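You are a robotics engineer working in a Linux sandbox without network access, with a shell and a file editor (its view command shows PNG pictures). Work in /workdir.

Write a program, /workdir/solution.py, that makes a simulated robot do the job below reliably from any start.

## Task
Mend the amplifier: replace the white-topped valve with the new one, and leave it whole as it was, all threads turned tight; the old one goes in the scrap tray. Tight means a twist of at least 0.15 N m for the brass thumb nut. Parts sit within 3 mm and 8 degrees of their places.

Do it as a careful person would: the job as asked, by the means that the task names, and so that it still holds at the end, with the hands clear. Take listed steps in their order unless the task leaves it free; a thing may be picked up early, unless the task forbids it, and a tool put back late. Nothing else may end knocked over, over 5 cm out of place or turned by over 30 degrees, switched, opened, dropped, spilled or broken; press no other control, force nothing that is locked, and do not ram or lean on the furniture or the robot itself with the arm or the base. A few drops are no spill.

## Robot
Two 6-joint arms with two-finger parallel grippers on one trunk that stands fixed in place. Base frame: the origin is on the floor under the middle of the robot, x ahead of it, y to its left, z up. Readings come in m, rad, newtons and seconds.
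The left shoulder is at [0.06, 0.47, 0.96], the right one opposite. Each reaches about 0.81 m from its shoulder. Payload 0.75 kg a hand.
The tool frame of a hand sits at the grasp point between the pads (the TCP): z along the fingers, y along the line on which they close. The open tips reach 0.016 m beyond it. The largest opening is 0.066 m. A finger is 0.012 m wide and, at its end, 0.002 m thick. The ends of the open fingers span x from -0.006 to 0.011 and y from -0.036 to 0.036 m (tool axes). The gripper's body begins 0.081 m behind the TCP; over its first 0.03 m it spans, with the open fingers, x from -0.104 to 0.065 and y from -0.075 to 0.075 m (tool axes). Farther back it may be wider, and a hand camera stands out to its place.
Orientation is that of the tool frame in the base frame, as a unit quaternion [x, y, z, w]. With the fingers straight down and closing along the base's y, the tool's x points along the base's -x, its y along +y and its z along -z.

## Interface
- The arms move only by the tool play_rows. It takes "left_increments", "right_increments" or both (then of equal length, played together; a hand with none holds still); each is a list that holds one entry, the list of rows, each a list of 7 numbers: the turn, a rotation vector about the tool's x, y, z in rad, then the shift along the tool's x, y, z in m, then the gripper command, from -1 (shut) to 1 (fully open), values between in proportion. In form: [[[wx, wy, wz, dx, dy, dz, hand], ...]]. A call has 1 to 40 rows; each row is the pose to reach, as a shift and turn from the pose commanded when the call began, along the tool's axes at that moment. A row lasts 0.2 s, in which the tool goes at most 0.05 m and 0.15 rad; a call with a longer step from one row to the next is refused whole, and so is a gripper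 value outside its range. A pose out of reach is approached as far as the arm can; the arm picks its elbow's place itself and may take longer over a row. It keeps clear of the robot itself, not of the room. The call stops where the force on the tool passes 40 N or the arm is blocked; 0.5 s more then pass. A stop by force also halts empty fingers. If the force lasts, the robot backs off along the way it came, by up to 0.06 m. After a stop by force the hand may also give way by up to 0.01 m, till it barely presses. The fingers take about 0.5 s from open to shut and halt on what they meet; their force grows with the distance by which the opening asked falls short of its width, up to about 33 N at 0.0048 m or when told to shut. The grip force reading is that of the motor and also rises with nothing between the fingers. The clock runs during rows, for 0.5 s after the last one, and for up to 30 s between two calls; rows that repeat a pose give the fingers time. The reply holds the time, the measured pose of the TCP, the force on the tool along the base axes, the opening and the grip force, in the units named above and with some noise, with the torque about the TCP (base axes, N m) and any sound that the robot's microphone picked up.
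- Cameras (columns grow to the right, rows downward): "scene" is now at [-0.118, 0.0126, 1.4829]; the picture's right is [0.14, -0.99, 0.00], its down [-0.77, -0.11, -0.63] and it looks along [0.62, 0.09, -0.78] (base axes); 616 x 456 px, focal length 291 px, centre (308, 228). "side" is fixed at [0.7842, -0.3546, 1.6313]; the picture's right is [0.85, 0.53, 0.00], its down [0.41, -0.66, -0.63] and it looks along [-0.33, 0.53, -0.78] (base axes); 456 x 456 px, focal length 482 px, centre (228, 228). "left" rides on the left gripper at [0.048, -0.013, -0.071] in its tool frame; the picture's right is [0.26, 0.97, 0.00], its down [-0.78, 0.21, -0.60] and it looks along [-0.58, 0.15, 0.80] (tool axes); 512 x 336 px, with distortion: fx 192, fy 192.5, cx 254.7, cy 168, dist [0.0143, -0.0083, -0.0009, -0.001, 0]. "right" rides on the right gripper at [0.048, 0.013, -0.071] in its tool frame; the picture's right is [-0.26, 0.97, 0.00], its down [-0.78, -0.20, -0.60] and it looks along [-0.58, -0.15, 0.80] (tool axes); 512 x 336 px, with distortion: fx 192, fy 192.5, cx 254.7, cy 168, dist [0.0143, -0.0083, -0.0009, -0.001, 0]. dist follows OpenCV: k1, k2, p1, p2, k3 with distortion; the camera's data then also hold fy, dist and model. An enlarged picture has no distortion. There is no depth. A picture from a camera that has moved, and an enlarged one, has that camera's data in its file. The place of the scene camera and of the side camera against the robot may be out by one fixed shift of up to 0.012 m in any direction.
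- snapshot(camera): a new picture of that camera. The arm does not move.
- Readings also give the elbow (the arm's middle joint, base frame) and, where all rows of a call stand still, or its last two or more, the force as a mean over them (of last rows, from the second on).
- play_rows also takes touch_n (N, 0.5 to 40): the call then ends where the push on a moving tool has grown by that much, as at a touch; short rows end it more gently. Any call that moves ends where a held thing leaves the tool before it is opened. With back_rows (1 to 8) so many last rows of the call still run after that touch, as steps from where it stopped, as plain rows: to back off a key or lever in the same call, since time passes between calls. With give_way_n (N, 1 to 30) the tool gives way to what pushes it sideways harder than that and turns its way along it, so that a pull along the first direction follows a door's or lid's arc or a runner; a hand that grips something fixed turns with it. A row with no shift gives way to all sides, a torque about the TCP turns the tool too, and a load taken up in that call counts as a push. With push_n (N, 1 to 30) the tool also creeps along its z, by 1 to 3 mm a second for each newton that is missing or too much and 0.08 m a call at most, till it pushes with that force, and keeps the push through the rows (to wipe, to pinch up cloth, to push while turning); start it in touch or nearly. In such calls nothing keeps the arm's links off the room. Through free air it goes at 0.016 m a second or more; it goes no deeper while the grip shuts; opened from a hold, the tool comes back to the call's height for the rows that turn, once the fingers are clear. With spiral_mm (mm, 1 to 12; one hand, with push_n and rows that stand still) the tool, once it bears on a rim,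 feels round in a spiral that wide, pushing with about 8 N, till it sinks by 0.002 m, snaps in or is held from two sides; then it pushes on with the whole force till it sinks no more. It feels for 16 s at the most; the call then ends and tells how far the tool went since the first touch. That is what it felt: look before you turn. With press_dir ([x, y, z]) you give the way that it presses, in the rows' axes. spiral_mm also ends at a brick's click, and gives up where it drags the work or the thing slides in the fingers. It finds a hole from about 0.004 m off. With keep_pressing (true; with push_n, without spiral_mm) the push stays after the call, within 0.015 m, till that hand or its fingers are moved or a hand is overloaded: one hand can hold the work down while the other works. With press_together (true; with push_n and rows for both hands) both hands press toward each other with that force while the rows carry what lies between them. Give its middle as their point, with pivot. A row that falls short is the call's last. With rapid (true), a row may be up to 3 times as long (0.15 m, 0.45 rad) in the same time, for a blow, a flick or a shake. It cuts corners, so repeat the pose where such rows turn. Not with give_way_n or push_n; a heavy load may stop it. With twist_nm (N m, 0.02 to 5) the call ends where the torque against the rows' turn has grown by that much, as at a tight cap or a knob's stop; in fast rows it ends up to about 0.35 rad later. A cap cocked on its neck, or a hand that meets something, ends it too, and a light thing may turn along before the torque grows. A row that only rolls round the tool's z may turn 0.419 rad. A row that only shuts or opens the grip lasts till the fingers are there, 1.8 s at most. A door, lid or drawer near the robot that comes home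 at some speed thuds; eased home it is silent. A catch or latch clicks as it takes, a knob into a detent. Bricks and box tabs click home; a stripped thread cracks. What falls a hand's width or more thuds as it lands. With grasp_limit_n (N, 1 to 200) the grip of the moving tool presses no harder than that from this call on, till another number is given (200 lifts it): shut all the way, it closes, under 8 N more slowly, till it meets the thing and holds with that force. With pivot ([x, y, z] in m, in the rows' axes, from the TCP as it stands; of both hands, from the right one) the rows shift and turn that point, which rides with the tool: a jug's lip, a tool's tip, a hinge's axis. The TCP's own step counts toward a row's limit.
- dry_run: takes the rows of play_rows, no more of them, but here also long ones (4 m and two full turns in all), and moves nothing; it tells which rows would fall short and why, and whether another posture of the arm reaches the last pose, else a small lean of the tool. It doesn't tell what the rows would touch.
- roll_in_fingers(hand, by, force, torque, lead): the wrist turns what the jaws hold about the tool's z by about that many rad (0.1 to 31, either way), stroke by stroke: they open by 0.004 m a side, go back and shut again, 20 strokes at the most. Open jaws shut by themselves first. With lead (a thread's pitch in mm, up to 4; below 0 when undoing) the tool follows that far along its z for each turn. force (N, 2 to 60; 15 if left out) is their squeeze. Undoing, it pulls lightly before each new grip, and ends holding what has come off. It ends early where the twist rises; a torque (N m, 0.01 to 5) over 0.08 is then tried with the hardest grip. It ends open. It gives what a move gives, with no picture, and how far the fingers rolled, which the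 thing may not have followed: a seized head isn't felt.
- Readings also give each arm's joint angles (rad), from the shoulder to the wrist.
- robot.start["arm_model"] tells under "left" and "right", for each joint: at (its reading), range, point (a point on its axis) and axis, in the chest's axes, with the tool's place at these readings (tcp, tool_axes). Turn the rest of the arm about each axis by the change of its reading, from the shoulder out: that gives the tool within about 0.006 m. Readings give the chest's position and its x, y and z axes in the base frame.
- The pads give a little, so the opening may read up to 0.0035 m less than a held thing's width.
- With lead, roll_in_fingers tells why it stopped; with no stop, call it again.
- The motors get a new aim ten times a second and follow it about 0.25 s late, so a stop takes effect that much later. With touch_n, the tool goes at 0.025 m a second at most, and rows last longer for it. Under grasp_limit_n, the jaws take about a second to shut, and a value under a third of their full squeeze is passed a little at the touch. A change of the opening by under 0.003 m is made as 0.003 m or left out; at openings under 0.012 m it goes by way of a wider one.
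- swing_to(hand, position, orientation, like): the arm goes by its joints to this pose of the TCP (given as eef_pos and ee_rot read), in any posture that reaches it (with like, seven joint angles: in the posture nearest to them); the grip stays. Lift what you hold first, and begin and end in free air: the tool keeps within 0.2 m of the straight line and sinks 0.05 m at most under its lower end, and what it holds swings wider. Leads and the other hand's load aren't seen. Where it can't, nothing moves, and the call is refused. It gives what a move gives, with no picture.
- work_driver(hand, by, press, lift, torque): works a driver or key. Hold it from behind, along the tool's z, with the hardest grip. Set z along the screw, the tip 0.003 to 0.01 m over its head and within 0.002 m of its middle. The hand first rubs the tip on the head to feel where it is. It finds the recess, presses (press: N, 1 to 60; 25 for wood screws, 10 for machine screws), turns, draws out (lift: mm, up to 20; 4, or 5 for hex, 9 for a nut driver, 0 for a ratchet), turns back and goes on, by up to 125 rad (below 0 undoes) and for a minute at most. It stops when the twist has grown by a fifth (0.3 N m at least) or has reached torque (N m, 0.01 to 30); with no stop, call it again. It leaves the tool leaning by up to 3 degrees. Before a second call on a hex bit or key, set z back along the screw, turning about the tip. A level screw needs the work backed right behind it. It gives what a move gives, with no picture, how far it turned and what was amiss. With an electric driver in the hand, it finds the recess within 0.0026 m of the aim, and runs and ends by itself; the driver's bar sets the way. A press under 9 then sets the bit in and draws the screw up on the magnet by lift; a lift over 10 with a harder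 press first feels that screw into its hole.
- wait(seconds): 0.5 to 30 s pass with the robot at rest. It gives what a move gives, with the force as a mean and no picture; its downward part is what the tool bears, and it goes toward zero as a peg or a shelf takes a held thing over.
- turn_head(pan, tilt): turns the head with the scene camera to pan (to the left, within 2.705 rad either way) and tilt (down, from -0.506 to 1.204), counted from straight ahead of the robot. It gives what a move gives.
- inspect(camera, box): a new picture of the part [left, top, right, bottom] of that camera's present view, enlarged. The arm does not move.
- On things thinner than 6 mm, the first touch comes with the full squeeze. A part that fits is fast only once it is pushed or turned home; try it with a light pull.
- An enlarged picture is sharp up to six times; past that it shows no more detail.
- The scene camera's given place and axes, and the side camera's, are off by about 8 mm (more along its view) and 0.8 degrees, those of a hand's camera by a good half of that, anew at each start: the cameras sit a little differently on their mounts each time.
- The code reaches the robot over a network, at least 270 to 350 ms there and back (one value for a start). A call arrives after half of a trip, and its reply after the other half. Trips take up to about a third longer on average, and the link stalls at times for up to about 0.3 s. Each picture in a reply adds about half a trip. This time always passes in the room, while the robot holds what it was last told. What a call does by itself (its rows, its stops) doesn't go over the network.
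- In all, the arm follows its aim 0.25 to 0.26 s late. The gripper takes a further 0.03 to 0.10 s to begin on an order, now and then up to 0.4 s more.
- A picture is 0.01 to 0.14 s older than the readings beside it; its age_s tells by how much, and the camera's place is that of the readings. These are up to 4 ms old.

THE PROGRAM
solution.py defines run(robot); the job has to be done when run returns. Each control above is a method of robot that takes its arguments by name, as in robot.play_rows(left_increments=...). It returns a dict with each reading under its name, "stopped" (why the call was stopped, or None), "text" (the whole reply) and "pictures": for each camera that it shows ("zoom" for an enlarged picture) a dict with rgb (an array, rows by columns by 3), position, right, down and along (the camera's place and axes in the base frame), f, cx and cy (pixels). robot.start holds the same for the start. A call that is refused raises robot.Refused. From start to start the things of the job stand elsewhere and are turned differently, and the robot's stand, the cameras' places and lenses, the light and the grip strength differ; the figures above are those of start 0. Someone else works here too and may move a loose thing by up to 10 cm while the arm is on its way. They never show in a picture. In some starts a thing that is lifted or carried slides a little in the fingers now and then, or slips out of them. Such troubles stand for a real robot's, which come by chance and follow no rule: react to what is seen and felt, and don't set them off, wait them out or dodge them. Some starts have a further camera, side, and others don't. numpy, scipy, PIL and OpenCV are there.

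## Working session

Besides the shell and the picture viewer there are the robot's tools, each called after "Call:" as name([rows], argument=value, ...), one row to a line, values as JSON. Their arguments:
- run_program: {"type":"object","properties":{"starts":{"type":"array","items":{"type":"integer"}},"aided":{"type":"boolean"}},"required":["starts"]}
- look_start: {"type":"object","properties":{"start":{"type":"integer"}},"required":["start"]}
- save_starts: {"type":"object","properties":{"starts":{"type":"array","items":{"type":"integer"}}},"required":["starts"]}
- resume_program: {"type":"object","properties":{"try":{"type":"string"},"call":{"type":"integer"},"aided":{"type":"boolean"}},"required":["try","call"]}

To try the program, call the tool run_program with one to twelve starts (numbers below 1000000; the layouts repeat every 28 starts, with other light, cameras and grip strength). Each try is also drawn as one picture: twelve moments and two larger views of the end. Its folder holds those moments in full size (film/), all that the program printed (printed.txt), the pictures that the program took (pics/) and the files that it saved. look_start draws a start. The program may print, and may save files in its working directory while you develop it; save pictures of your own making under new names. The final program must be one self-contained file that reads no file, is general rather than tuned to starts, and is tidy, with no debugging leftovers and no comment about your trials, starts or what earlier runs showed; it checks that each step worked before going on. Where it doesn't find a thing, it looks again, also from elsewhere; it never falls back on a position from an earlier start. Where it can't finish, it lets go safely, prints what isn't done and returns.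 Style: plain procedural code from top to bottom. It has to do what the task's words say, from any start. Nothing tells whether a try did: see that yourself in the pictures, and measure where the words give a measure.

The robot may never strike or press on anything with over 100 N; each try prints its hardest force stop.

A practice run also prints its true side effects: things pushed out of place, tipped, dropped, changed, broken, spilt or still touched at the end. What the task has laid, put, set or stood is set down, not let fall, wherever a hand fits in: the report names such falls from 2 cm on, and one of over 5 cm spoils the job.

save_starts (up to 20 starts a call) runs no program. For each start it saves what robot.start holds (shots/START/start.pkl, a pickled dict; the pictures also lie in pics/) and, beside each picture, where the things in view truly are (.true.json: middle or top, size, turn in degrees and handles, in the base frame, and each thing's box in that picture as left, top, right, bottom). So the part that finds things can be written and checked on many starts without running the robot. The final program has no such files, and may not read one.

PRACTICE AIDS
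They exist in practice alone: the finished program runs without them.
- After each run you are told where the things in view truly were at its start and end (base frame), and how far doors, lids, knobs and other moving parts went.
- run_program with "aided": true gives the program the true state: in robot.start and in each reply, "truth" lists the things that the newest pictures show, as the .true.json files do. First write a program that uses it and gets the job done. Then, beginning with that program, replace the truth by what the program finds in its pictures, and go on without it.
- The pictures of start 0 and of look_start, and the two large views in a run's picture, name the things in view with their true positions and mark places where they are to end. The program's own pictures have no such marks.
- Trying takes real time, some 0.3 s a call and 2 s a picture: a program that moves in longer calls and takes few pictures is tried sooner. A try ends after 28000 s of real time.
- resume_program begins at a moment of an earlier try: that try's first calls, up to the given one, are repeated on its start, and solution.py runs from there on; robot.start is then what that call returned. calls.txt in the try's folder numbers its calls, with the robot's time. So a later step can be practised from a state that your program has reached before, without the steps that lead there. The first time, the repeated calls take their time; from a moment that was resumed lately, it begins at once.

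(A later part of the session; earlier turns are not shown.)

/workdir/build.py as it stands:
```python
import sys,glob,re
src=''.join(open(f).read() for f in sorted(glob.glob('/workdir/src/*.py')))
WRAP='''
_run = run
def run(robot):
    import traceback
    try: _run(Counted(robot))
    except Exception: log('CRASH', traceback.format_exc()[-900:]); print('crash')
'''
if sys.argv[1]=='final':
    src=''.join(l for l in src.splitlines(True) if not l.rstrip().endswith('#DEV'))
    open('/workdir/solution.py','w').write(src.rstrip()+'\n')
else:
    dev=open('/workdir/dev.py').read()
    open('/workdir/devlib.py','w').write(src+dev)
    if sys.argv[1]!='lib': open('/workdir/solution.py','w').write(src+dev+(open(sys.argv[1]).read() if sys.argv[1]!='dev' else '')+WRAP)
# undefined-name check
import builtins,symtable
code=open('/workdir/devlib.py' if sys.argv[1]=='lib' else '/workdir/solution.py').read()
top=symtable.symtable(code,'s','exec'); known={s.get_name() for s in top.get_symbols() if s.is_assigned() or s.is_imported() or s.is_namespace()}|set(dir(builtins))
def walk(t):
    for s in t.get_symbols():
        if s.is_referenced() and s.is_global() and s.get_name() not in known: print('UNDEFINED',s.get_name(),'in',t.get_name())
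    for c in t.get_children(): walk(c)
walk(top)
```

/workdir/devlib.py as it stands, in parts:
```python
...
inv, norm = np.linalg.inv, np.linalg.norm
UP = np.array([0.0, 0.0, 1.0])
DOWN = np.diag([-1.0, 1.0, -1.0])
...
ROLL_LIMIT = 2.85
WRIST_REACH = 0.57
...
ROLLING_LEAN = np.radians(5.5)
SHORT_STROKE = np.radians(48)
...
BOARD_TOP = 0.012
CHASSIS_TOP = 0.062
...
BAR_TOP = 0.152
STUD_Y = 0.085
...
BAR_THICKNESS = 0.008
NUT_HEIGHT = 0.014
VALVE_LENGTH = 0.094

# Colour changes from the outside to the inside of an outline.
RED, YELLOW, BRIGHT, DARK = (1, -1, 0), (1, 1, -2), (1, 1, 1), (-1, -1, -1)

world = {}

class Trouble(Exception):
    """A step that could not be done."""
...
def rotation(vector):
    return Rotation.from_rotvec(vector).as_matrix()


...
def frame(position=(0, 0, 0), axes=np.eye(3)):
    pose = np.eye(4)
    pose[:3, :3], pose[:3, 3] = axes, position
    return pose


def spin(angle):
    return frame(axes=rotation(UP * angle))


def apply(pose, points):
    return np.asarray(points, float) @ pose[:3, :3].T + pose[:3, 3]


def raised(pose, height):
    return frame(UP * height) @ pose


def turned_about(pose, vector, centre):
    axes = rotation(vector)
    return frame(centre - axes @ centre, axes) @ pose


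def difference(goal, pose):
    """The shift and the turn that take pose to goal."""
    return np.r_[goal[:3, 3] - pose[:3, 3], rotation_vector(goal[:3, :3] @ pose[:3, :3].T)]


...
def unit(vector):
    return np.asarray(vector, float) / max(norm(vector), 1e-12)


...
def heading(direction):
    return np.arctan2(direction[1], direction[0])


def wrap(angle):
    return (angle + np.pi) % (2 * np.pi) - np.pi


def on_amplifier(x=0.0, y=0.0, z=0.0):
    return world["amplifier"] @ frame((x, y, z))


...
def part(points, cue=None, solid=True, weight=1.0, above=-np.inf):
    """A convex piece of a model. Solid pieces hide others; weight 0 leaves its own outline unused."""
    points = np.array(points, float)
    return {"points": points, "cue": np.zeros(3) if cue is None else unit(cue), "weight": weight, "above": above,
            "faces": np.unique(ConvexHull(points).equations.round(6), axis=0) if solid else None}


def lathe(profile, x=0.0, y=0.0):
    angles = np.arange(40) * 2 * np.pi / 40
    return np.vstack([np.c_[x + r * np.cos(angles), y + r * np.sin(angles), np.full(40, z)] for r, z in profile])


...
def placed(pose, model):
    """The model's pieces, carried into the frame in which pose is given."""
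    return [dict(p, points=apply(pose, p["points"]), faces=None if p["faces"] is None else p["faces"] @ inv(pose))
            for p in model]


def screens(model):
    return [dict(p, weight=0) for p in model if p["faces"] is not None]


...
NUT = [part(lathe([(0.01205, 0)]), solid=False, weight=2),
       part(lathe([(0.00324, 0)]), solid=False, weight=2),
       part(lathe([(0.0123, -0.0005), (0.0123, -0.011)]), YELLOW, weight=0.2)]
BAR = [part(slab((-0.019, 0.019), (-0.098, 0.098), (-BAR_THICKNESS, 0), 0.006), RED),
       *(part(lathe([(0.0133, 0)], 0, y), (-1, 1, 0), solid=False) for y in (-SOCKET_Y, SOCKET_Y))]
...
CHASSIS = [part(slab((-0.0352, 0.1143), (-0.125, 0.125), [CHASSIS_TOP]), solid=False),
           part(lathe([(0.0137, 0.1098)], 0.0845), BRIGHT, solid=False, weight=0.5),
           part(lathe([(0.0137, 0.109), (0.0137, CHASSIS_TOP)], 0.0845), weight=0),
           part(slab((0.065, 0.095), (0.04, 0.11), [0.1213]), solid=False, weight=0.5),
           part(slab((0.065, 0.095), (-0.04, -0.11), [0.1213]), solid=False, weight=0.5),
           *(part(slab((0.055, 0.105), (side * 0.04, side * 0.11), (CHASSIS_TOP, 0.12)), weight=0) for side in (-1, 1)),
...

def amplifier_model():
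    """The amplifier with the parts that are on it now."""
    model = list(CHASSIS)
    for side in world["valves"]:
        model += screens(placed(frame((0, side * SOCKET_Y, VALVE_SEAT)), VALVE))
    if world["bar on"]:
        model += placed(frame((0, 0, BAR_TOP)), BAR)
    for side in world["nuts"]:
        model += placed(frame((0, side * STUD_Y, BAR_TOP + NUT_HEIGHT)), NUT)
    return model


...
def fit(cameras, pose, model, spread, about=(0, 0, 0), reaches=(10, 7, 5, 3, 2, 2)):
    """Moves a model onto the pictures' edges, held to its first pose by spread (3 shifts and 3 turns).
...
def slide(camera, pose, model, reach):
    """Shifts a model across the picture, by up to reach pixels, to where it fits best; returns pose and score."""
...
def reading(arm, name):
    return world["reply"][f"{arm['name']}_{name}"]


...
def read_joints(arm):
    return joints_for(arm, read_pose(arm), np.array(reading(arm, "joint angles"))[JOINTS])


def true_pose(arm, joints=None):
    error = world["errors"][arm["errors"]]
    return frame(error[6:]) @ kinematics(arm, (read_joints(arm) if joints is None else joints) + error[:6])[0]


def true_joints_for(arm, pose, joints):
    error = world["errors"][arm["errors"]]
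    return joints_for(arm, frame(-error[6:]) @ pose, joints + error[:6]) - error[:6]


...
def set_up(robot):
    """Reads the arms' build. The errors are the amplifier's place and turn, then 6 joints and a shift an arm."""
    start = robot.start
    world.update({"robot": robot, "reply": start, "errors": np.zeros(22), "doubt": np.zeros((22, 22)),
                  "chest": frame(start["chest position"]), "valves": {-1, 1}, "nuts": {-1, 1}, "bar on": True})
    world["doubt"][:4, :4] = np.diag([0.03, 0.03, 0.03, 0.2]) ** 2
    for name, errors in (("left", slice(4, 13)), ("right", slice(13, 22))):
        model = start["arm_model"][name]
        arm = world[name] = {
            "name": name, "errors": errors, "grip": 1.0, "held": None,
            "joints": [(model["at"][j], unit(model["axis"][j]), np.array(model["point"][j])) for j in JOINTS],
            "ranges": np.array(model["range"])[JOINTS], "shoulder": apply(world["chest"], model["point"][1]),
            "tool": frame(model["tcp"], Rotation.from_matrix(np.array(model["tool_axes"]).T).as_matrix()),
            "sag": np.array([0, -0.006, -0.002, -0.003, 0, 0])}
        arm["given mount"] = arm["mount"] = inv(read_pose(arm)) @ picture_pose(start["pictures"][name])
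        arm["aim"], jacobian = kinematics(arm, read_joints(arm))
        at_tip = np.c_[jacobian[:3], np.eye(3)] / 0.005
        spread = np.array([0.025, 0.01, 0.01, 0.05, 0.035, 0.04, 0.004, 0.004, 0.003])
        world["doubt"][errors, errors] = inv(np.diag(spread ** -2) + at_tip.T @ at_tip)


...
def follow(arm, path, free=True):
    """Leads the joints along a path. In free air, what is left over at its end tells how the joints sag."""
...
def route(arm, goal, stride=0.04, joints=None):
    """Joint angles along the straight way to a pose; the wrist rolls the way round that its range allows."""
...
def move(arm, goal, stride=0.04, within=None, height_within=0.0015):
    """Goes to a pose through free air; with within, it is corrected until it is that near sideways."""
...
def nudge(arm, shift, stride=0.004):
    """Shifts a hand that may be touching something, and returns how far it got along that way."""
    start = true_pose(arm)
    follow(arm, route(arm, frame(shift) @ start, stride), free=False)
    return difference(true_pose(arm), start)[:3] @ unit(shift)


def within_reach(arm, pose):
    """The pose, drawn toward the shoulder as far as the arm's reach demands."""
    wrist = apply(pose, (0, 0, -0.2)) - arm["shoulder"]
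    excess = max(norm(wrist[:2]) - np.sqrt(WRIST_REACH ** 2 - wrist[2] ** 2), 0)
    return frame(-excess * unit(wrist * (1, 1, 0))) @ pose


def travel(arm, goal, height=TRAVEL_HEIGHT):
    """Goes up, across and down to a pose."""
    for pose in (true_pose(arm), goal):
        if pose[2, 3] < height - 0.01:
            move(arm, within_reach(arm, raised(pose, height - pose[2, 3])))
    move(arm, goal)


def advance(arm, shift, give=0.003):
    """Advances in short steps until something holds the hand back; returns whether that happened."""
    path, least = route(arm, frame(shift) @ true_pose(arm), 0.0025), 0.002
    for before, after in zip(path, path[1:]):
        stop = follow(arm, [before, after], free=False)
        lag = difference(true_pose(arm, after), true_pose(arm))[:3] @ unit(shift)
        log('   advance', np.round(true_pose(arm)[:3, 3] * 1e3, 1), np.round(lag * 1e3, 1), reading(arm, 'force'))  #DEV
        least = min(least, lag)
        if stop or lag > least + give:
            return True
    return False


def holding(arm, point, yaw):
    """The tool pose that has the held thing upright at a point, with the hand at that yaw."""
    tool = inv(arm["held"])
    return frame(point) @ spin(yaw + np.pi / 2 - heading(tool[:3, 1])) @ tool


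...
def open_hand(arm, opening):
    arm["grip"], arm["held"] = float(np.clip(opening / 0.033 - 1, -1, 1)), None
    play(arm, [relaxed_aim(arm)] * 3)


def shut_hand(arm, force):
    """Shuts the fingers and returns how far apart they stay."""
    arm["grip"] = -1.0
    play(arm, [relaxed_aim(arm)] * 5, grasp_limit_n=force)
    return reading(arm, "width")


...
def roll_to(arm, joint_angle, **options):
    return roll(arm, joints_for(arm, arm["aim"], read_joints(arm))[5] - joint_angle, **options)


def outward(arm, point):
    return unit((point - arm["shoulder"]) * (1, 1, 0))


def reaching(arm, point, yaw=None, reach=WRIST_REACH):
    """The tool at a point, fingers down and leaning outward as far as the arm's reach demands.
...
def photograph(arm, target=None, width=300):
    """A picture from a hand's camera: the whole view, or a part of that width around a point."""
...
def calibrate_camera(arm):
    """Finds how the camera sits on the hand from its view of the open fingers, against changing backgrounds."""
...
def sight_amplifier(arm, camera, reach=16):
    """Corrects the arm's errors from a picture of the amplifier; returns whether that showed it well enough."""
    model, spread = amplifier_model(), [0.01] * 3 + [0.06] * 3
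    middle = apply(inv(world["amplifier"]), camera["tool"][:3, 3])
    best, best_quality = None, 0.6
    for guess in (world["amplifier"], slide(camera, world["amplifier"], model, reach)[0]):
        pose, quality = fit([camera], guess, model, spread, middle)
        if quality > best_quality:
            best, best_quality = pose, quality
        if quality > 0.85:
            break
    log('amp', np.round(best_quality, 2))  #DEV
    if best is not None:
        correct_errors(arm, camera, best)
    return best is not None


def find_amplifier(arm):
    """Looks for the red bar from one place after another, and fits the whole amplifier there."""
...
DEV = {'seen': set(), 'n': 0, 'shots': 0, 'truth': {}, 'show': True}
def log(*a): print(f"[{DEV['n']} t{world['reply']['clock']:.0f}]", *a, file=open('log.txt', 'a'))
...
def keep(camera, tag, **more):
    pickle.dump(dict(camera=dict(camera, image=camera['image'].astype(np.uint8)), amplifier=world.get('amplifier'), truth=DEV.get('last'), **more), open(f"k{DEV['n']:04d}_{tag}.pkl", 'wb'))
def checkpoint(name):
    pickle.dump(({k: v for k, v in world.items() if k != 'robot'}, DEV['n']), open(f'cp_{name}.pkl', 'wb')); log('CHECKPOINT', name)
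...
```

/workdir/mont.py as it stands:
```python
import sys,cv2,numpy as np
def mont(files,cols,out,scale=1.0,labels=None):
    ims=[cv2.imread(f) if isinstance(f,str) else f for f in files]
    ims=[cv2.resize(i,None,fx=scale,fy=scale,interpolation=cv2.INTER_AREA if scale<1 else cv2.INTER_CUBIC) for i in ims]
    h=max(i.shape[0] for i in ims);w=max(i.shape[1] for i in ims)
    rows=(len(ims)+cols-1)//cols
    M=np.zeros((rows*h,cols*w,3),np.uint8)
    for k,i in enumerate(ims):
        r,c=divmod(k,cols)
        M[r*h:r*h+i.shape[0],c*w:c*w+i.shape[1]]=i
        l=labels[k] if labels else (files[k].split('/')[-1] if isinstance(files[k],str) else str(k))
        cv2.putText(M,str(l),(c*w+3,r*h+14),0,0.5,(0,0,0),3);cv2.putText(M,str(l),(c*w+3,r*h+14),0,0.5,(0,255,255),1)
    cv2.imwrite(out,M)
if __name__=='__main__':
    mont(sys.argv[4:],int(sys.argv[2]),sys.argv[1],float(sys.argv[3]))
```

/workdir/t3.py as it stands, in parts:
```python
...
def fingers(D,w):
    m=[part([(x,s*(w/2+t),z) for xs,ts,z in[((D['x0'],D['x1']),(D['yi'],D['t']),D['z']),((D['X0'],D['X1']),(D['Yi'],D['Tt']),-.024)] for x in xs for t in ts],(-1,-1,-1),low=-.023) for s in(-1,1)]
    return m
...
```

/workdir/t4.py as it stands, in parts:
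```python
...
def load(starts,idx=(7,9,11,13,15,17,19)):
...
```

View /workdir/v/a.png

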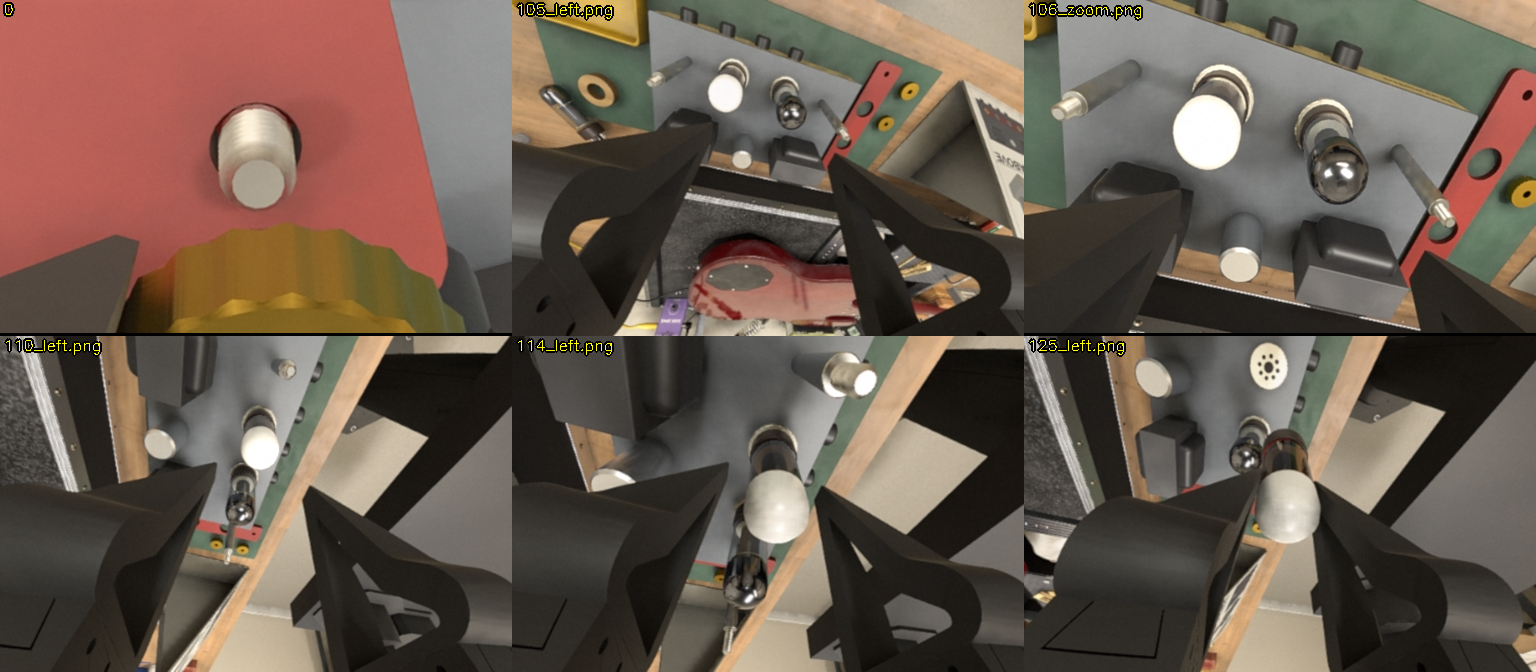

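```bash
cd /workdir && cat > src/d_nuts.py <<'E'


# ---------------------------------------------------------------- picking up and setting down

def sight(arm, thing, guess, spread):
    """The pose of a thing near guess, and how well it was seen."""
    model, middle = thing["model"], thing["middle"]
    camera = photograph(arm, apply(guess, middle), thing["view"])
    return max((fit([camera], pose, model, spread, middle) for pose in (guess, slide(camera, guess, model, 30)[0])),
               key=lambda f: f[1])


def take_hold(arm, thing, force):
    """Shuts the fingers on a thing; returns whether they met it."""
    if abs(shut_hand(arm, force) - thing["width"]) > 0.004:
        return False
    arm["thing"], arm["held"] = thing, inv(true_pose(arm)) @ thing["pose"]
    return True


def measure_hold(arm):
    """Looks at how the held thing sits in the fingers."""
    pose, quality = sight(arm, arm["thing"], true_pose(arm) @ arm["held"], [0.003] * 3 + [0.03] * 3)
    log('hold', arm['thing']['name'], np.round(quality, 2), np.round(difference(inv(true_pose(arm)) @ pose, arm['held']) * [1e3, 1e3, 1e3, 57, 57, 57], 1))  #DEV
    if quality < 0.4:
        raise Trouble(f"the {arm['thing']['name']} is not seen in the hand")
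    arm["held"] = inv(true_pose(arm)) @ pose


def pick_up(arm, thing, grip, force):
    """Picks up a loose thing; grip gives the tool's pose for a pose of the thing."""
    for _ in range(6):
        open_hand(arm, thing["width"] + 0.022)
        travel(arm, raised(grip(thing["pose"]), 0.035))
        pose, quality = sight(arm, thing, thing["pose"], [0.005] * 3 + [0.02, 0.02, 0.1])
        log('pick', thing['name'], np.round(quality, 2), np.round(difference(pose, thing['pose']) * [1e3, 1e3, 1e3, 57, 57, 57], 1))  #DEV
        if quality < 0.5:
            raise Trouble("lost")
        thing["pose"] = pose
        move(arm, grip(pose), 0.01, 0.001)
        if take_hold(arm, thing, force):
            nudge(arm, 0.025 * UP, 0.008)
            return
    raise Trouble(f"the {thing['name']} could not be picked up")


def set_down(arm, goal):
    """Lowers the held thing until it rests, lets go and draws back."""
    travel(arm, raised(goal, 0.035))
    move(arm, raised(goal, 0.008), 0.01)
    if not advance(arm, -0.022 * UP):
        raise Trouble(f"the {arm['thing']['name']} met nothing to rest on")
    let_go(arm)


def let_go(arm):
    thing = arm["thing"]
    thing["pose"] = true_pose(arm) @ arm["held"]
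    open_hand(arm, thing["width"] + 0.018)
    move(arm, within_reach(arm, raised(true_pose(arm), 0.035)), 0.015)


def approach(arm, goal, target):
    """Comes down over a pose on the amplifier, sighting it on the way; returns where that pose then is."""
    goal, target = inv(world["amplifier"]) @ goal, apply(inv(world["amplifier"]), target)
    for height in (0.05, 0.025):
        pose = within_reach(arm, raised(world["amplifier"] @ goal, height))
        (travel if height > 0.04 else move)(arm, pose)
        if not sight_amplifier(arm, photograph(arm, apply(world["amplifier"], target))):
            raise Trouble("the amplifier is not where it was")
    return world["amplifier"] @ goal


# ---------------------------------------------------------------- the thumb nuts

def stud_point(side, height=0.0):
    """The middle of a nut's top when it stands that high over the bar."""
    return on_amplifier(0, side * STUD_Y, BAR_TOP + NUT_HEIGHT + height)[:3, 3]


def nut_grip(top, lean, yaw, offset=0.0035):
    """The tool holding a nut; offset is how far the nut lies off the wrist's axis, toward the fingers' middle."""
    axes = rotation(UP * yaw) @ rotation((0, -lean, 0)) @ DOWN
    return frame(top - 0.0055 * UP - axes @ (offset, 0, 0.0115), axes)


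def nut_posture(arm, top):
    """Lean and yaw for turning a nut: upright enough to roll the wrist, or else leaning for short strokes."""
    yaw = heading(outward(arm, top))
    for lean in np.radians(np.arange(41)):
        grip = nut_grip(top, lean, yaw + (0 if lean < ROLLING_LEAN else SHORT_STROKE))
        if norm(apply(grip, (0, 0, -0.2)) - arm["shoulder"]) <= WRIST_REACH + 0.005:
            return lean, yaw
    raise Trouble("a nut is out of reach")


def swing(arm, centre, angle, free=False):
    """Turns the whole hand about the upright through centre; a positive angle undoes a nut."""
    path, start, count = [read_joints(arm)], true_pose(arm), int(abs(angle) / 0.12) + 1
    for share in np.arange(1, count + 1) / count:
        path.append(true_joints_for(arm, turned_about(start, UP * angle * share, centre), path[-1]))
    return follow(arm, path, free)


def start_stroke(arm, top, way, rolling):
    """Brings the open fingers round a nut, wound back for a stroke: way 1 undoes it, way -1 does it up."""
    lean, yaw = nut_posture(arm, top)
    open_hand(arm, 0.038)
    if rolling:
        roll_to(arm, -way * ROLL_LIMIT)
        grip = nut_grip(top, lean, yaw, 0.0) @ spin(way * ROLL_LIMIT)
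    else:
        grip = nut_grip(top, lean, yaw - way * SHORT_STROKE)
        if abs(read_joints(arm)[5]) > 1.5:
            roll_to(arm, -way * SHORT_STROKE)
        swing(arm, top, wrap(heading(grip[:3, 1]) - heading(true_pose(arm)[:3, 1])), True)
    move(arm, grip, 0.01, 0.0012, 0.002)


def stroke(arm, top, way, force):
    """Turns the nut on a stud by one stroke; returns how far that carries it along the thread."""
    rolling = nut_posture(arm, top)[0] < ROLLING_LEAN
    start_stroke(arm, top, way, rolling)
    if shut_hand(arm, force) < 0.018:
        raise Trouble("the nut is not on its stud")
    if rolling:
        roll_to(arm, way * ROLL_LIMIT)
    else:
        swing(arm, top, 2 * way * SHORT_STROKE)
    return PITCH * (ROLL_LIMIT if rolling else SHORT_STROKE) / np.pi


def comes_along(arm):
    """Lifts a lightly held nut. The fingers slide off one that the thread still holds."""
    arm["held"] = None
    nudge(arm, 0.02 * UP)
    return reading(arm, "width") > 0.018


def take_off_nut(side):
    arm, nut = world["left"], world["nut"][side]
    approach(arm, nut_grip(stud_point(side), *nut_posture(arm, stud_point(side))), stud_point(0.7 * side))
    height = stroke(arm, stud_point(side), 1, FULL_GRIP)
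    while height < 2 * THREAD:
        height += stroke(arm, stud_point(side, min(height, THREAD)), 1, LIGHT_GRIP)
        nut["pose"] = frame(stud_point(side, min(height, THREAD)))
        held = inv(true_pose(arm)) @ nut["pose"]
        if height > THREAD - 0.0007 and comes_along(arm):
            break
    else:
        raise Trouble("a nut does not come off")
    world["nuts"].discard(side)
    shut_hand(arm, FIRM_GRIP)
    arm["thing"], arm["held"] = nut, held
    measure_hold(arm)
    set_down(arm, holding(arm, on_amplifier(-0.06, 0.18 + 0.025 * side, BOARD_TOP + NUT_HEIGHT)[:3, 3], 0))


def twist(arm):
    """The torque with which a nut resists being done up, as the wrist's motor feels it."""
    axis = true_pose(arm)[:3, 2]
    return np.dot(reading(arm, "torque"), axis) / axis[2]


def start_thread(arm, side):
    """Sets the held nut on its stud and turns it until the thread holds it."""
    lean, yaw = nut_posture(arm, stud_point(side))
    for _ in range(5):
        approach(arm, holding(arm, stud_point(side, THREAD), yaw + SHORT_STROKE), stud_point(0.8 * side))
        measure_hold(arm)
        move(arm, holding(arm, stud_point(side, THREAD + 0.005), yaw + SHORT_STROKE), 0.005, 0.0005)
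        advance(arm, -0.012 * UP, 0.002)
        log('on stud', np.round(((true_pose(arm) @ arm['held'])[:3, 3] - stud_point(side)) * 1e3, 1))  #DEV
        swing(arm, stud_point(side), -2 * SHORT_STROKE)
        held = arm["held"]
        shut_hand(arm, LIGHT_GRIP)
        if not comes_along(arm):
            return
        arm["held"] = held
        shut_hand(arm, FIRM_GRIP)
    raise Trouble("a nut does not catch its thread")


def tighten(arm, side):
    """Turns a nut in small steps until it resists with the tightening torque."""
    top, friction = stud_point(side), None
    for _ in range(10):
        start_stroke(arm, top, -1, False)
        if friction is None:
            friction = np.mean([twist(arm) for _ in range(4) if not swing(arm, top, -0.03)])
            log('friction', friction)  #DEV
        shut_hand(arm, FULL_GRIP)
        turned, felt = 0.0, [0.0]
        while turned < 2 * SHORT_STROKE - 0.1 and reading(arm, "width") > 0.0205:
            step = 0.15 if felt[-1] < 0.1 else 0.04
            swing(arm, top, -step)
            turned += step
            felt.append(twist(arm) - friction)
            if np.mean(felt[-2:]) > TIGHTENING_TORQUE:
                log('felt', np.round(felt, 2), reading(arm, 'width'))  #DEV
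                return
        log('felt', np.round(felt, 2), reading(arm, 'width'))  #DEV
    raise Trouble("a nut does not come tight")


def put_on_nut(side):
    arm, nut = world["left"], world["nut"][side]
    lean = nut_posture(arm, stud_point(side))[0]
    pick_up(arm, nut, lambda pose: nut_grip(pose[:3, 3], lean, 0), FIRM_GRIP)
    start_thread(arm, side)
    checkpoint(f'started{side}')  #DEV
    height, step = THREAD - 0.0003, 0.0
    while height > step + 0.0001:
        step = stroke(arm, stud_point(side, height), -1, LIGHT_GRIP)
        height -= step
    checkpoint(f'rundown{side}')  #DEV
    tighten(arm, side)
    world["nuts"].add(side)
    open_hand(arm, 0.04)
    move(arm, within_reach(arm, raised(true_pose(arm), 0.035)), 0.015)


# ---------------------------------------------------------------- the retainer bar

def bar_grip(pose, near):
    """The tool holding the bar across its middle, with the camera on the side of the direction near."""
    along = unit(pose[:3, 1] * (1, 1, 0)) * np.sign(pose[:3, 1] @ near)
    axes = rotation(UP * heading(-along)) @ DOWN
    return frame(pose[:3, 3] - axes @ (0.0025, 0, -0.002), axes)


def take_off_bar():
    arm, bar = world["left"], world["bar"]
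    open_hand(arm, 0.06)
    grip = approach(arm, bar_grip(on_amplifier(z=BAR_TOP), (0, 1, 0)), on_amplifier(z=BAR_TOP)[:3, 3])
    move(arm, grip, 0.01, 0.001)
    bar["pose"] = on_amplifier(z=BAR_TOP)
    if not take_hold(arm, bar, FULL_GRIP):
        raise Trouble("the bar was not gripped")
    nudge(arm, 0.025 * UP)
    world["bar on"] = False
    measure_hold(arm)
    checkpoint('barheld')  #DEV
    set_down(arm, on_amplifier(0.055, 0.19, BOARD_TOP + BAR_THICKNESS) @ spin(np.pi / 2) @ inv(arm["held"]))


def put_on_bar():
    arm, bar = world["left"], world["bar"]
    pick_up(arm, bar, lambda pose: bar_grip(pose, pose[:3, 1]), FULL_GRIP)
    for _ in range(6):
        approach(arm, on_amplifier(z=BAR_TOP + 0.005) @ inv(arm["held"]), on_amplifier(z=BAR_TOP)[:3, 3])
        measure_hold(arm)
        move(arm, on_amplifier(z=BAR_TOP + 0.02) @ inv(arm["held"]), 0.005, 0.0005)
        advance(arm, -0.03 * UP)
        off = difference(true_pose(arm) @ arm["held"], on_amplifier(z=BAR_TOP))
        log('bar', np.round(off * [1e3, 1e3, 1e3, 57, 57, 57], 1))  #DEV
        if off[2] < 0.003:
            let_go(arm)
            world["bar on"] = True
            return
        nudge(arm, 0.025 * UP)
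    raise Trouble("the bar does not go onto its studs")
E
python3 - <<'E'
s=open('/workdir/src/a_base.py').read()
s=s.replace('''VALVE_LENGTH = 0.094
''','''VALVE_LENGTH = 0.094
THREAD = 0.006
PITCH = 0.001
TIGHTENING_TORQUE = 0.3
LIGHT_GRIP, FIRM_GRIP, FULL_GRIP = 8, 20, 200
''')
s=s.replace('''def amplifier_model():''','''POSTS = [part(lathe(profile, 0, y), solid=len(profile) > 1, weight=weight) for y in (-STUD_Y, STUD_Y)
         for profile, weight in (([(0.005, CHASSIS_TOP), (0.005, BAR_TOP - BAR_THICKNESS)], 1),
                                 ([(0.003, BAR_TOP - BAR_THICKNESS), (0.003, 0.1575), (0.002, 0.1588)], 1),
                                 ([(0.0019, 0.159)], 1))]


def amplifier_model():''')
s=s.replace("    model = list(CHASSIS)\n","    model = CHASSIS + POSTS\n")
open('/workdir/src/a_base.py','w').write(s)
s=open('/workdir/src/c_motion.py').read()
s=s.replace('''    world["doubt"][:4, :4] =''','''    world["nut"] = {side: {"name": "nut", "model": NUT, "middle": (0, 0, 0), "view": 130, "width": 0.023}
                    for side in (-1, 1)}
    world["bar"] = {"name": "bar", "model": BAR, "middle": (0, 0, 0), "view": 400, "width": 0.0365}
    world["doubt"][:4, :4] =''')
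s=s.replace('''    middle = apply(inv(world["amplifier"]), camera["tool"][:3, 3])
''','''    middle = apply(inv(world["amplifier"]), camera["tool"][:3, 3])
    if arm["held"] is not None:
        camera["screens"] += screens(placed(camera["tool"] @ arm["held"], arm["thing"]["model"]))
    keep(camera, 'amp', state=(set(world['valves']), set(world['nuts']), world['bar on']))  #DEV
''')
s=s.replace('''    for pose in (true_pose(arm), goal):
        if pose[2, 3] < height - 0.01:
            move(arm, within_reach(arm, raised(pose, height - pose[2, 3])))
    move(arm, goal)''','''    start = true_pose(arm)
    if norm((goal - start)[:2, 3]) > 0.03 or norm(difference(goal, start)[3:]) > 0.3:
        for pose in (start, goal):
            if pose[2, 3] < height - 0.01:
                move(arm, within_reach(arm, raised(pose, height - pose[2, 3])))
    move(arm, goal)''')
s=s.replace('''        log('   advance', np.round(true_pose(arm)[:3, 3] * 1e3, 1), np.round(lag * 1e3, 1), reading(arm, 'force'))  #DEV
''','''        DEV['lags'] = DEV.get('lags', []) * (before is not path[0] and len(DEV.get('lags', [])) < 99) + [round(lag * 1e3, 1)]  #DEV
''')
s=s.replace('''        if stop or lag > least + give:
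            return True
    return False
''','''        if stop or lag > least + give:
            log('   lags', *DEV.pop('lags'), reading(arm, 'force'))  #DEV
            return True
    log('   lags (no touch)', *DEV.pop('lags'))  #DEV
    return False
''')
s=s.replace("DEV['lags'] = DEV.get('lags', []) * (before is not path[0] and len(DEV.get('lags', [])) < 99) + [round(lag * 1e3, 1)]","DEV.setdefault('lags', []).append(round(lag * 1e3, 1))")
open('/workdir/src/c_motion.py','w').write(s)
E
cat > e8.py <<'E'
def run(robot):
    set_up(robot); L, R = world['left'], world['right']
    move(R, reaching(R, (0.3, -0.3, 1.08), 0)); move(L, reaching(L, (0.36, 0.12, 1.11), 0))
    calibrate_camera(L); calibrate_camera(R); find_amplifier(L)
    for side in (1,-1): take_off_nut(side); checkpoint(f'nutoff{side}')
    take_off_bar(); checkpoint('baroff')
    put_on_bar(); checkpoint('baron')
    for side in (-1,1): put_on_nut(side); checkpoint(f'nuton{side}')
E
python3 build.py e8.py; cat > t8.py <<'E'
from devlib import *
class Rb: pass
lay=pickle.load(open('lay.pkl','rb'))
r=Rb(); r.start=pickle.load(open('shots/0/start.pkl','rb')); set_up(r); L=world['left']
for s in (0,6,7,11,16,2,4):
    B=lay[s]['B']; world['amplifier']=frame((B[0],B[1],.78)); q=read_joints(L); out=[]
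    bar=on_amplifier(0.055,.19,.02)@spin(np.pi/2)
    for g in [nut_grip(on_amplifier(-.06,.155,.026)[:3,3],nut_posture(L,stud_point(-1))[0],0),nut_grip(on_amplifier(-.06,.205,.026)[:3,3],0,0),bar_grip(on_amplifier(z=BAR_TOP),(0,1,0)),bar_grip(bar,bar[:3,1])]:
        try: out.append(np.round(route(L,g,joints=q)[-1],1))
        except Trouble as t: out.append(str(t))
    print(s,*out,np.degrees(nut_posture(L,stud_point(-1))[0]))
print(L['ranges'].T)
E
python3 t8.py
```

```text
0 [ 0.5  0.3  2.1 -0.1  0.7  0.6] [0.4 0.3 2.1 0.  0.7 0.4] [ 0.7  0.5  1.2  0.   1.4 -0.8] [0.3 0.6 1.7 0.  0.9 0.3] 5.0
6 [ 1.   0.3  2.2 -0.8  0.5  1.7] [0.7 0.3 2.1 0.  0.8 0.7] [ 0.9  0.7  0.9  0.   1.5 -0.6] [0.6 0.6 1.7 0.  0.9 0.6] 27.0
7 [0.4 0.2 2.3 0.  0.7 0.4] [0.3 0.1 2.4 0.  0.6 0.3] [ 0.7  0.3  1.6  0.   1.2 -0.8] [0.2 0.4 1.9 0.  0.8 0.2] 0.0
11 [0.7 0.1 2.4 0.  0.6 0.7] [0.5 0.  2.5 0.  0.6 0.5] [ 0.9  0.3  1.6  0.   1.2 -0.7] [0.4 0.3 2.1 0.  0.7 0.4] 0.0
16 [ 0.3  0.3  2.  -0.   0.7  0.4] [0.2 0.3 2.  0.  0.8 0.2] [ 0.6  0.6  1.2  0.   1.4 -1. ] [0.2 0.7 1.5 0.  1.  0.2] 5.0
2 [ 0.5  0.3  2.2 -0.5  0.4  1. ] [0.3 0.4 1.9 0.  0.8 0.3] [ 0.7  0.7  1.   0.   1.5 -0.9] [0.3 0.7 1.4 0.  1.  0.3] 21.0
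4 [ 1.1  0.2  2.2 -0.5  0.6  1.5] [0.8 0.2 2.2 0.  0.7 0.8] [ 1.   0.6  1.2  0.   1.4 -0.6] [0.6 0.5 1.9 0.  0.8 0.6] 17.0
[[-3.0543 -1.8151  0.0349 -3.0543 -1.8326 -3.0543]
 [ 3.0543  1.2217  3.1067  3.0543  2.1991  3.0543]]
```

Call:
run_program(starts=[0,6,11], aided=true)

```text
start 0: the program ran to its end; ended at 317 s after 155 calls; force stops 0; side effects: none; picture: runs/026_start0/film.png
truly, at the start (base frame, m): retainer bar middle [0.43, 0.14, 0.928], turned -90.0 degrees; valve middle [0.43, 0.172, 0.882], turned -90.0 degrees; valve middle [0.563, -0.112, 0.806], turned -53.0 degrees; brass thumb nut middle [0.43, 0.225, 0.939], turned -90.0 degrees; brass thumb nut middle [0.43, 0.055, 0.939], turned -90.0 degrees; white-topped valve middle [0.43, 0.108, 0.882], turned -90.0 degrees; scrap top [0.4, -0.07, 0.796], turned -90.0 degrees; scrap tray middle [0.4, -0.07, 0.807], turned -90.0 degrees; amplifier chassis middle [0.464, 0.14, 0.865], turned -90.0 degrees; service work board middle [0.46, 0.13, 0.793], turned -90.0 degrees
truly, at the end (base frame, m): retainer bar middle [0.452, 0.249, 0.847], turned -80.0 degrees; valve middle [0.43, 0.172, 0.882], turned -90.0 degrees; valve middle [0.563, -0.112, 0.806], turned -53.0 degrees; brass thumb nut middle [0.372, 0.343, 0.799], turned -157.0 degrees; brass thumb nut middle [0.371, 0.294, 0.799], turned -157.0 degrees; white-topped valve middle [0.43, 0.108, 0.882], turned -90.0 degrees; scrap top [0.4, -0.07, 0.796], turned -90.0 degrees; amplifier chassis middle [0.464, 0.14, 0.865], turned -90.0 degrees; service work board middle [0.46, 0.13, 0.793], turned -90.0 degrees; truss rod wrench middle [0.651, 0.479, 0.8], turned -8.0 degrees; dusting cloth middle [0.699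, 0.492, 0.842], its own corners [[0.657, 0.488, 0.81], [0.704, 0.442, 0.838], [0.76, 0.51, 0.845], [0.702, 0.472, 0.843]], 66% lying open; polishing rag middle [0.731, 0.47, 0.843], its own corners [[0.659, 0.469, 0.843], [0.736, 0.438, 0.817], [0.791, 0.477, 0.822], [0.731, 0.475, 0.845]], 80% lying open; fret eraser box middle [0.725, 0.488, 0.817], turned -90.0 degrees; cavity cover middle [0.753, 0.19, 0.932], turned -90.0 degrees; amplifier leaflet middle [0.461, 0.646, 0.913], turned -94.0 degrees; job sheet middle [0.45, -0.365, 0.781], its own corners [[0.365, -0.332, 0.78], [0.391, -0.434, 0.781], [0.534, -0.398, 0.78], [0.509, -0.296, 0.78]], 100% lying open
crash

start 6: the program ran to its end; ended at 434 s after 200 calls; force stops 0; side effects: none; picture: runs/026_start6/film.png
truly, at the start (base frame, m): retainer bar middle [0.38, 0.04, 0.928], turned -90.0 degrees; valve middle [0.38, 0.072, 0.882], turned -90.0 degrees; valve middle [0.286, 0.021, 0.802], turned 176.0 degrees; brass thumb nut middle [0.38, 0.125, 0.939], turned -90.0 degrees; brass thumb nut middle [0.38, -0.045, 0.939], turned -90.0 degrees; white-topped valve middle [0.38, 0.008, 0.882], turned -90.0 degrees; scrap top [0.35, -0.17, 0.796], turned -90.0 degrees; scrap tray middle [0.35, -0.17, 0.807], turned -90.0 degrees; amplifier chassis middle [0.414, 0.04, 0.865], turned -90.0 degrees; service work board middle [0.41, 0.03, 0.793], turned -90.0 degrees
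truly, at the end (base frame, m): retainer bar middle [0.381, 0.04, 0.928], turned -90.0 degrees; valve middle [0.38, 0.072, 0.882], turned -90.0 degrees; valve middle [0.286, 0.021, 0.802], turned 178.0 degrees; brass thumb nut middle [0.32, 0.241, 0.799], turned -159.0 degrees; brass thumb nut middle [0.38, -0.045, 0.944], turned 102.0 degrees; white-topped valve middle [0.38, 0.008, 0.882], turned -90.0 degrees; scrap top [0.35, -0.17, 0.796], turned -90.0 degrees; amplifier chassis middle [0.414, 0.04, 0.865], turned -90.0 degrees; service work board middle [0.41, 0.03, 0.793], turned -90.0 degrees; scrap tray middle [0.35, -0.17, 0.807], turned -90.0 degrees; yellow guitar plug middle [0.609, -0.225, 0.787], turned 62.0 degrees; cavity cover middle [0.703, 0.09, 0.932], turned -90.0 degrees; job sheet middle [0.4, -0.465, 0.781], its own corners [[0.315, -0.432, 0.78], [0.341, -0.534, 0.781], [0.484, -0.498, 0.78], [0.459, -0.396, 0.78]], 100% lying open; lithium cell middle [0.6, -0.33, 0.819], turned -10.0 degrees; lithium cell middle [0.6, -0.39, 0.819], turned 30.0 degrees; mixing cup middle [0.57, -0.5, 0.808], turned -90.0 degrees
crash

start 11: the program ran to its end; ended at 119 s after 55 calls; force stops 0; side effects: va nut1 is still touched; picture: runs/026_start11/film.png
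truly, at the start (base frame, m): retainer bar middle [0.33, 0.14, 0.928], turned -90.0 degrees; valve middle [0.33, 0.172, 0.882], turned -90.0 degrees; valve middle [0.251, 0.115, 0.806], turned -22.0 degrees; brass thumb nut middle [0.33, 0.225, 0.939], turned -90.0 degrees; brass thumb nut middle [0.33, 0.055, 0.939], turned -90.0 degrees; white-topped valve middle [0.33, 0.108, 0.882], turned -90.0 degrees; scrap top [0.347, -0.138, 0.796], turned 130.0 degrees; scrap tray middle [0.347, -0.138, 0.807], turned 130.0 degrees; amplifier chassis middle [0.364, 0.14, 0.865], turned -90.0 degrees; service work board middle [0.36, 0.13, 0.793], turned -90.0 degrees; lithium cell middle [0.55, -0.23, 0.819], turned -10.0 degrees; yellow guitar plug middle [0.559, -0.125, 0.787], turned 62.0 degrees; cavity cover middle [0.653, 0.19, 0.932], turned -90.0 degrees
truly, at the end (base frame, m): retainer bar middle [0.33, 0.14, 0.928], turned -90.0 degrees; valve middle [0.33, 0.172, 0.882], turned -90.0 degrees; valve middle [0.252, 0.114, 0.806], turned -25.0 degrees; brass thumb nut middle [0.33, 0.225, 0.939], turned -90.0 degrees; brass thumb nut middle [0.331, 0.027, 0.989], turned -157.0 degrees; white-topped valve middle [0.33, 0.108, 0.882], turned -90.0 degrees; scrap top [0.347, -0.138, 0.796], turned 130.0 degrees; amplifier chassis middle [0.364, 0.14, 0.865], turned -90.0 degrees; service work board middle [0.36, 0.13, 0.793], turned -90.0 degrees; scrap tray middle [0.347, -0.138, 0.807], turned 130.0 degrees; job sheet middle [0.35, -0.365, 0.781], its own corners [[0.266, -0.332, 0.78], [0.291, -0.434, 0.781], [0.434, -0.398, 0.78], [0.409, -0.296, 0.78]], 100% lying open; yellow guitar plug middle [0.559, -0.125, 0.787], turned 62.0 degrees; cavity cover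 middle [0.653, 0.19, 0.932], turned -90.0 degrees; lithium cell middle [0.55, -0.29, 0.819], turned 30.0 degrees; mixing cup middle [0.52, -0.4, 0.808], turned -90.0 degrees; lithium cell middle [0.55, -0.23, 0.819], turned -10.0 degrees
crash
```

```bash
cd /workdir; cat > lg.sh <<'E'
#!/bin/bash
grep -v "fingers\|candidate\|gripped\|] move \|surprise\|left the tool" $1/log.txt | sed 's/np.float64//g; s/  */ /g' | cut -c1-${2:-170} | awk '/ amp /{a=a" "$NF; next} {if(a!=""){print "   amp"a; a=""} print} END{if(a!="")print "   amp"a}'
E
chmod +x lg.sh; ./lg.sh runs/026_start0
```

```text
   amp 0.92 0.9
[53 t116] hold nut 0.72 [-1.1 1.7 0.9 -0.3 0.2 0. ]
[62 t133] lags -0.3 0.2 -1.1 0.9 3.1 [-3.7, 1.9, 12.6]
[64 t136] CHECKPOINT nutoff1
   amp 0.9 0.89
[119 t255] hold nut 0.58 [-1.2 1.5 0.5 -0.6 0.8 -0.6]
[128 t273] lags -0.8 -1.0 -0.6 -0.1 2.3 [-4.2, 2.5, 12.9]
[130 t276] CHECKPOINT nutoff-1
   amp 0.92 0.91
[142 t295] hold bar 0.78 [ 0.1 -0.6 -0.4 0.1 0. -0.1]
[142 t295] CHECKPOINT barheld
[150 t310] lags 2.3 4.8 7.1 [-6.2, 3.4, 18.3]
[152 t313] CHECKPOINT baroff
[155 t316] pick bar 0.15 [ 8.2 19. 11.8 0.1 -0.2 9.7]
[155 t316] CRASH Traceback (most recent call last):
 File "solution.py", line 1025, in run
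 try: _run(Counted(robot))
 ~~~~^^^^^^^^^^^^^^^^
 File "solution.py", line 1019, in run
 put_on_bar(); checkpoint('baron')
 ~~~~~~~~~~^^
 File "solution.py", line 954, in put_on_bar
 pick_up(arm, bar, lambda pose: bar_grip(pose, pose[:3, 1]), FULL_GRIP)
 ~~~~~~~^^^^^^^^^^^^^^^^^^^^^^^^^^^^^^^^^^^^^^^^^^^^^^^^^^^^^^^^^^^^^^^
 File "solution.py", line 743, in pick_up
 raise Trouble("lost")
<run_path>.Trouble: lost
```

```bash
cd /workdir && ./lg.sh runs/026_start6 | tail -9; grep -v "fingers" runs/026_start11/log.txt | cut -c1-150 | sed -n '1,8p'; tail -4 runs/026_start11/log.txt; python3 -c "
from mont import mont; import glob
f=sorted(glob.glob('runs/026_start0/film/*'))[-2:]+sorted(glob.glob('runs/026_start0/f0*.jpg'))[-3:]+sorted(glob.glob('runs/026_start11/f0*.jpg'))[-1:]
import cv2
mont([cv2.resize(cv2.imread(x),(600,420)) for x in f],3,'v/a.png',.9,[x[-16:] for x in f])"
```

```text
 for side in (1,-1): take_off_nut(side); checkpoint(f'nutoff{side}')
 ~~~~~~~~~~~~^^^^^^
 File "solution.py", line 860, in take_off_nut
 measure_hold(arm)
 ~~~~~~~~~~~~^^^^^
 File "solution.py", line 731, in measure_hold
 raise Trouble(f"the {arm['thing']['name']} is not seen in the hand")
<run_path>.Trouble: the nut is not seen in the hand

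[8 t10] candidate 0.7 [0.3225 0.1365 0.932 ]
[8 t10] candidate 0.45 [0.324 0.201 0.932]
[8 t10] surprise [0. 0. 0.] [ 1.97 -2.36 -0.  ]
[10 t14] amp 0.81
[10 t14] surprise [-2.7  1.7 -0.8] [ 0.26  0.46 -0.  ]
[12 t16] amp 0.84
[12 t16] surprise [ 0.1 -0.3  0.2] [-0.04  0.2  -0.01]
[16 t24] move 1 [-0.4 -0.5  1.9  0.5  2.3 -1.1]
  File "solution.py", line 382, in joints_for
    raise Trouble(f"a pose is out of the {arm['name']} arm's reach")
<run_path>.Trouble: a pose is out of the left arm's reach
```

View /workdir/v/a.png

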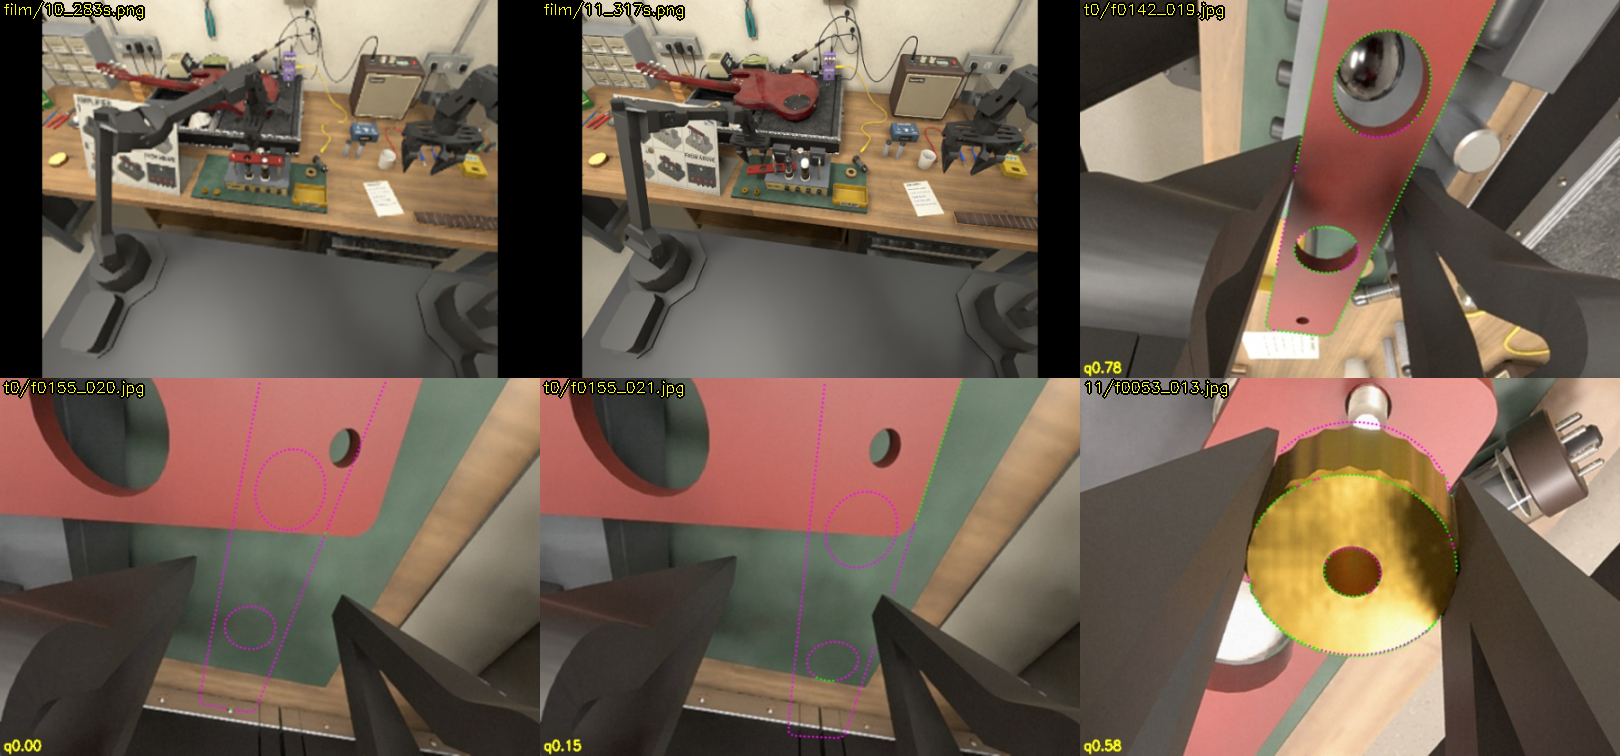

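```bash
cd /workdir && grep -A30 "barheld" runs/026_start0/log.txt | grep -v "File\|~~" | cut -c1-200 | head -8; sed -n '142,156p' runs/026_start0/calls.txt | tr '\n' ';'; echo; grep -B12 "CRASH" runs/026_start6/log.txt | cut -c1-170; python3 -c "
from mont import mont; import glob,cv2
f=['runs/026_start0/film.png']
i=cv2.imread(f[0]); print(i.shape); h=i.shape[0]; cv2.imwrite('v/a.png',i[int(h*.5):])"
```

```text
[142 t295] CHECKPOINT barheld
[144 t300] SAID left stopped in row 8 (left hand): the held thing left the tool; the commanded pose is now the measured one :: stopped in row 8 (left hand): the held thing left the tool; the commanded
[150 t310]    lags 2.3 4.8 7.1 [-6.2, 3.4, 18.3]
[152 t313] CHECKPOINT baroff
[155 t316] pick bar 0.15 [ 8.2 19.  11.8  0.1 -0.2  9.7]
[155 t316] CRASH Traceback (most recent call last):
    try: _run(Counted(robot))
    put_on_bar(); checkpoint('baron')
142 295.1 s inspect;143 296.9 s play_rows;144 299.8 s play_rows;145 302.1 s play_rows;146 304.4 s play_rows;147 306.1 s play_rows;148 307.3 s play_rows;149 308.6 s play_rows;150 310.0 s play_rows;151 311.5 s play_rows;152 313.2 s play_rows;153 314.6 s play_rows;154 315.9 s play_rows;155 316.2 s inspect;
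[150 t323] move 0 [-0.6 -0.  -1.2 -0.2  1.5  2.5]
[155 t335] move 0 [-0.1 -0.1 -0.3  0.8 -5.8  2.9]
[164 t352] move 4 [-0.1 -0.5 -1.  -4.  -4.7  0.1]
[170 t365] move 1 [ 0.7  0.3 -1.3 -1.6  0.9  5.8]
[175 t377] move 0 [ 0.9  0.1 -0.2 -1.8  0.2  2.9]
[181 t390] move 1 [ 0.1 -0.4 -1.  -8.3 -7.7  4.7]
[184 t399] SAID left stopped in row 7 (left hand): the held thing left the tool; the commanded pose is now the measured one :: stopped in row 7 (left hand): the held thin
[187 t406] move 0 [-0.5  0.9  0.6  2.7  3.9  1.5]
[190 t415] SAID left stopped in row 7 (left hand): the held thing left the tool; the commanded pose is now the measured one :: stopped in row 7 (left hand): the held thin
[195 t424] move 2 [ 0.6 -0.1 -0.9 -7.  -7.2  1.5]
[199 t434] SAID left stopped in row 1 (left hand): the held thing left the tool; the commanded pose is now the measured one :: stopped in row 1 (left hand): the held thin
[200 t434] hold nut 0.39 [ 0.3 -0.4  0.2  0.2  0.1 -0.1]
[200 t434] CRASH Traceback (most recent call last):
(1000, 1280, 3)
```

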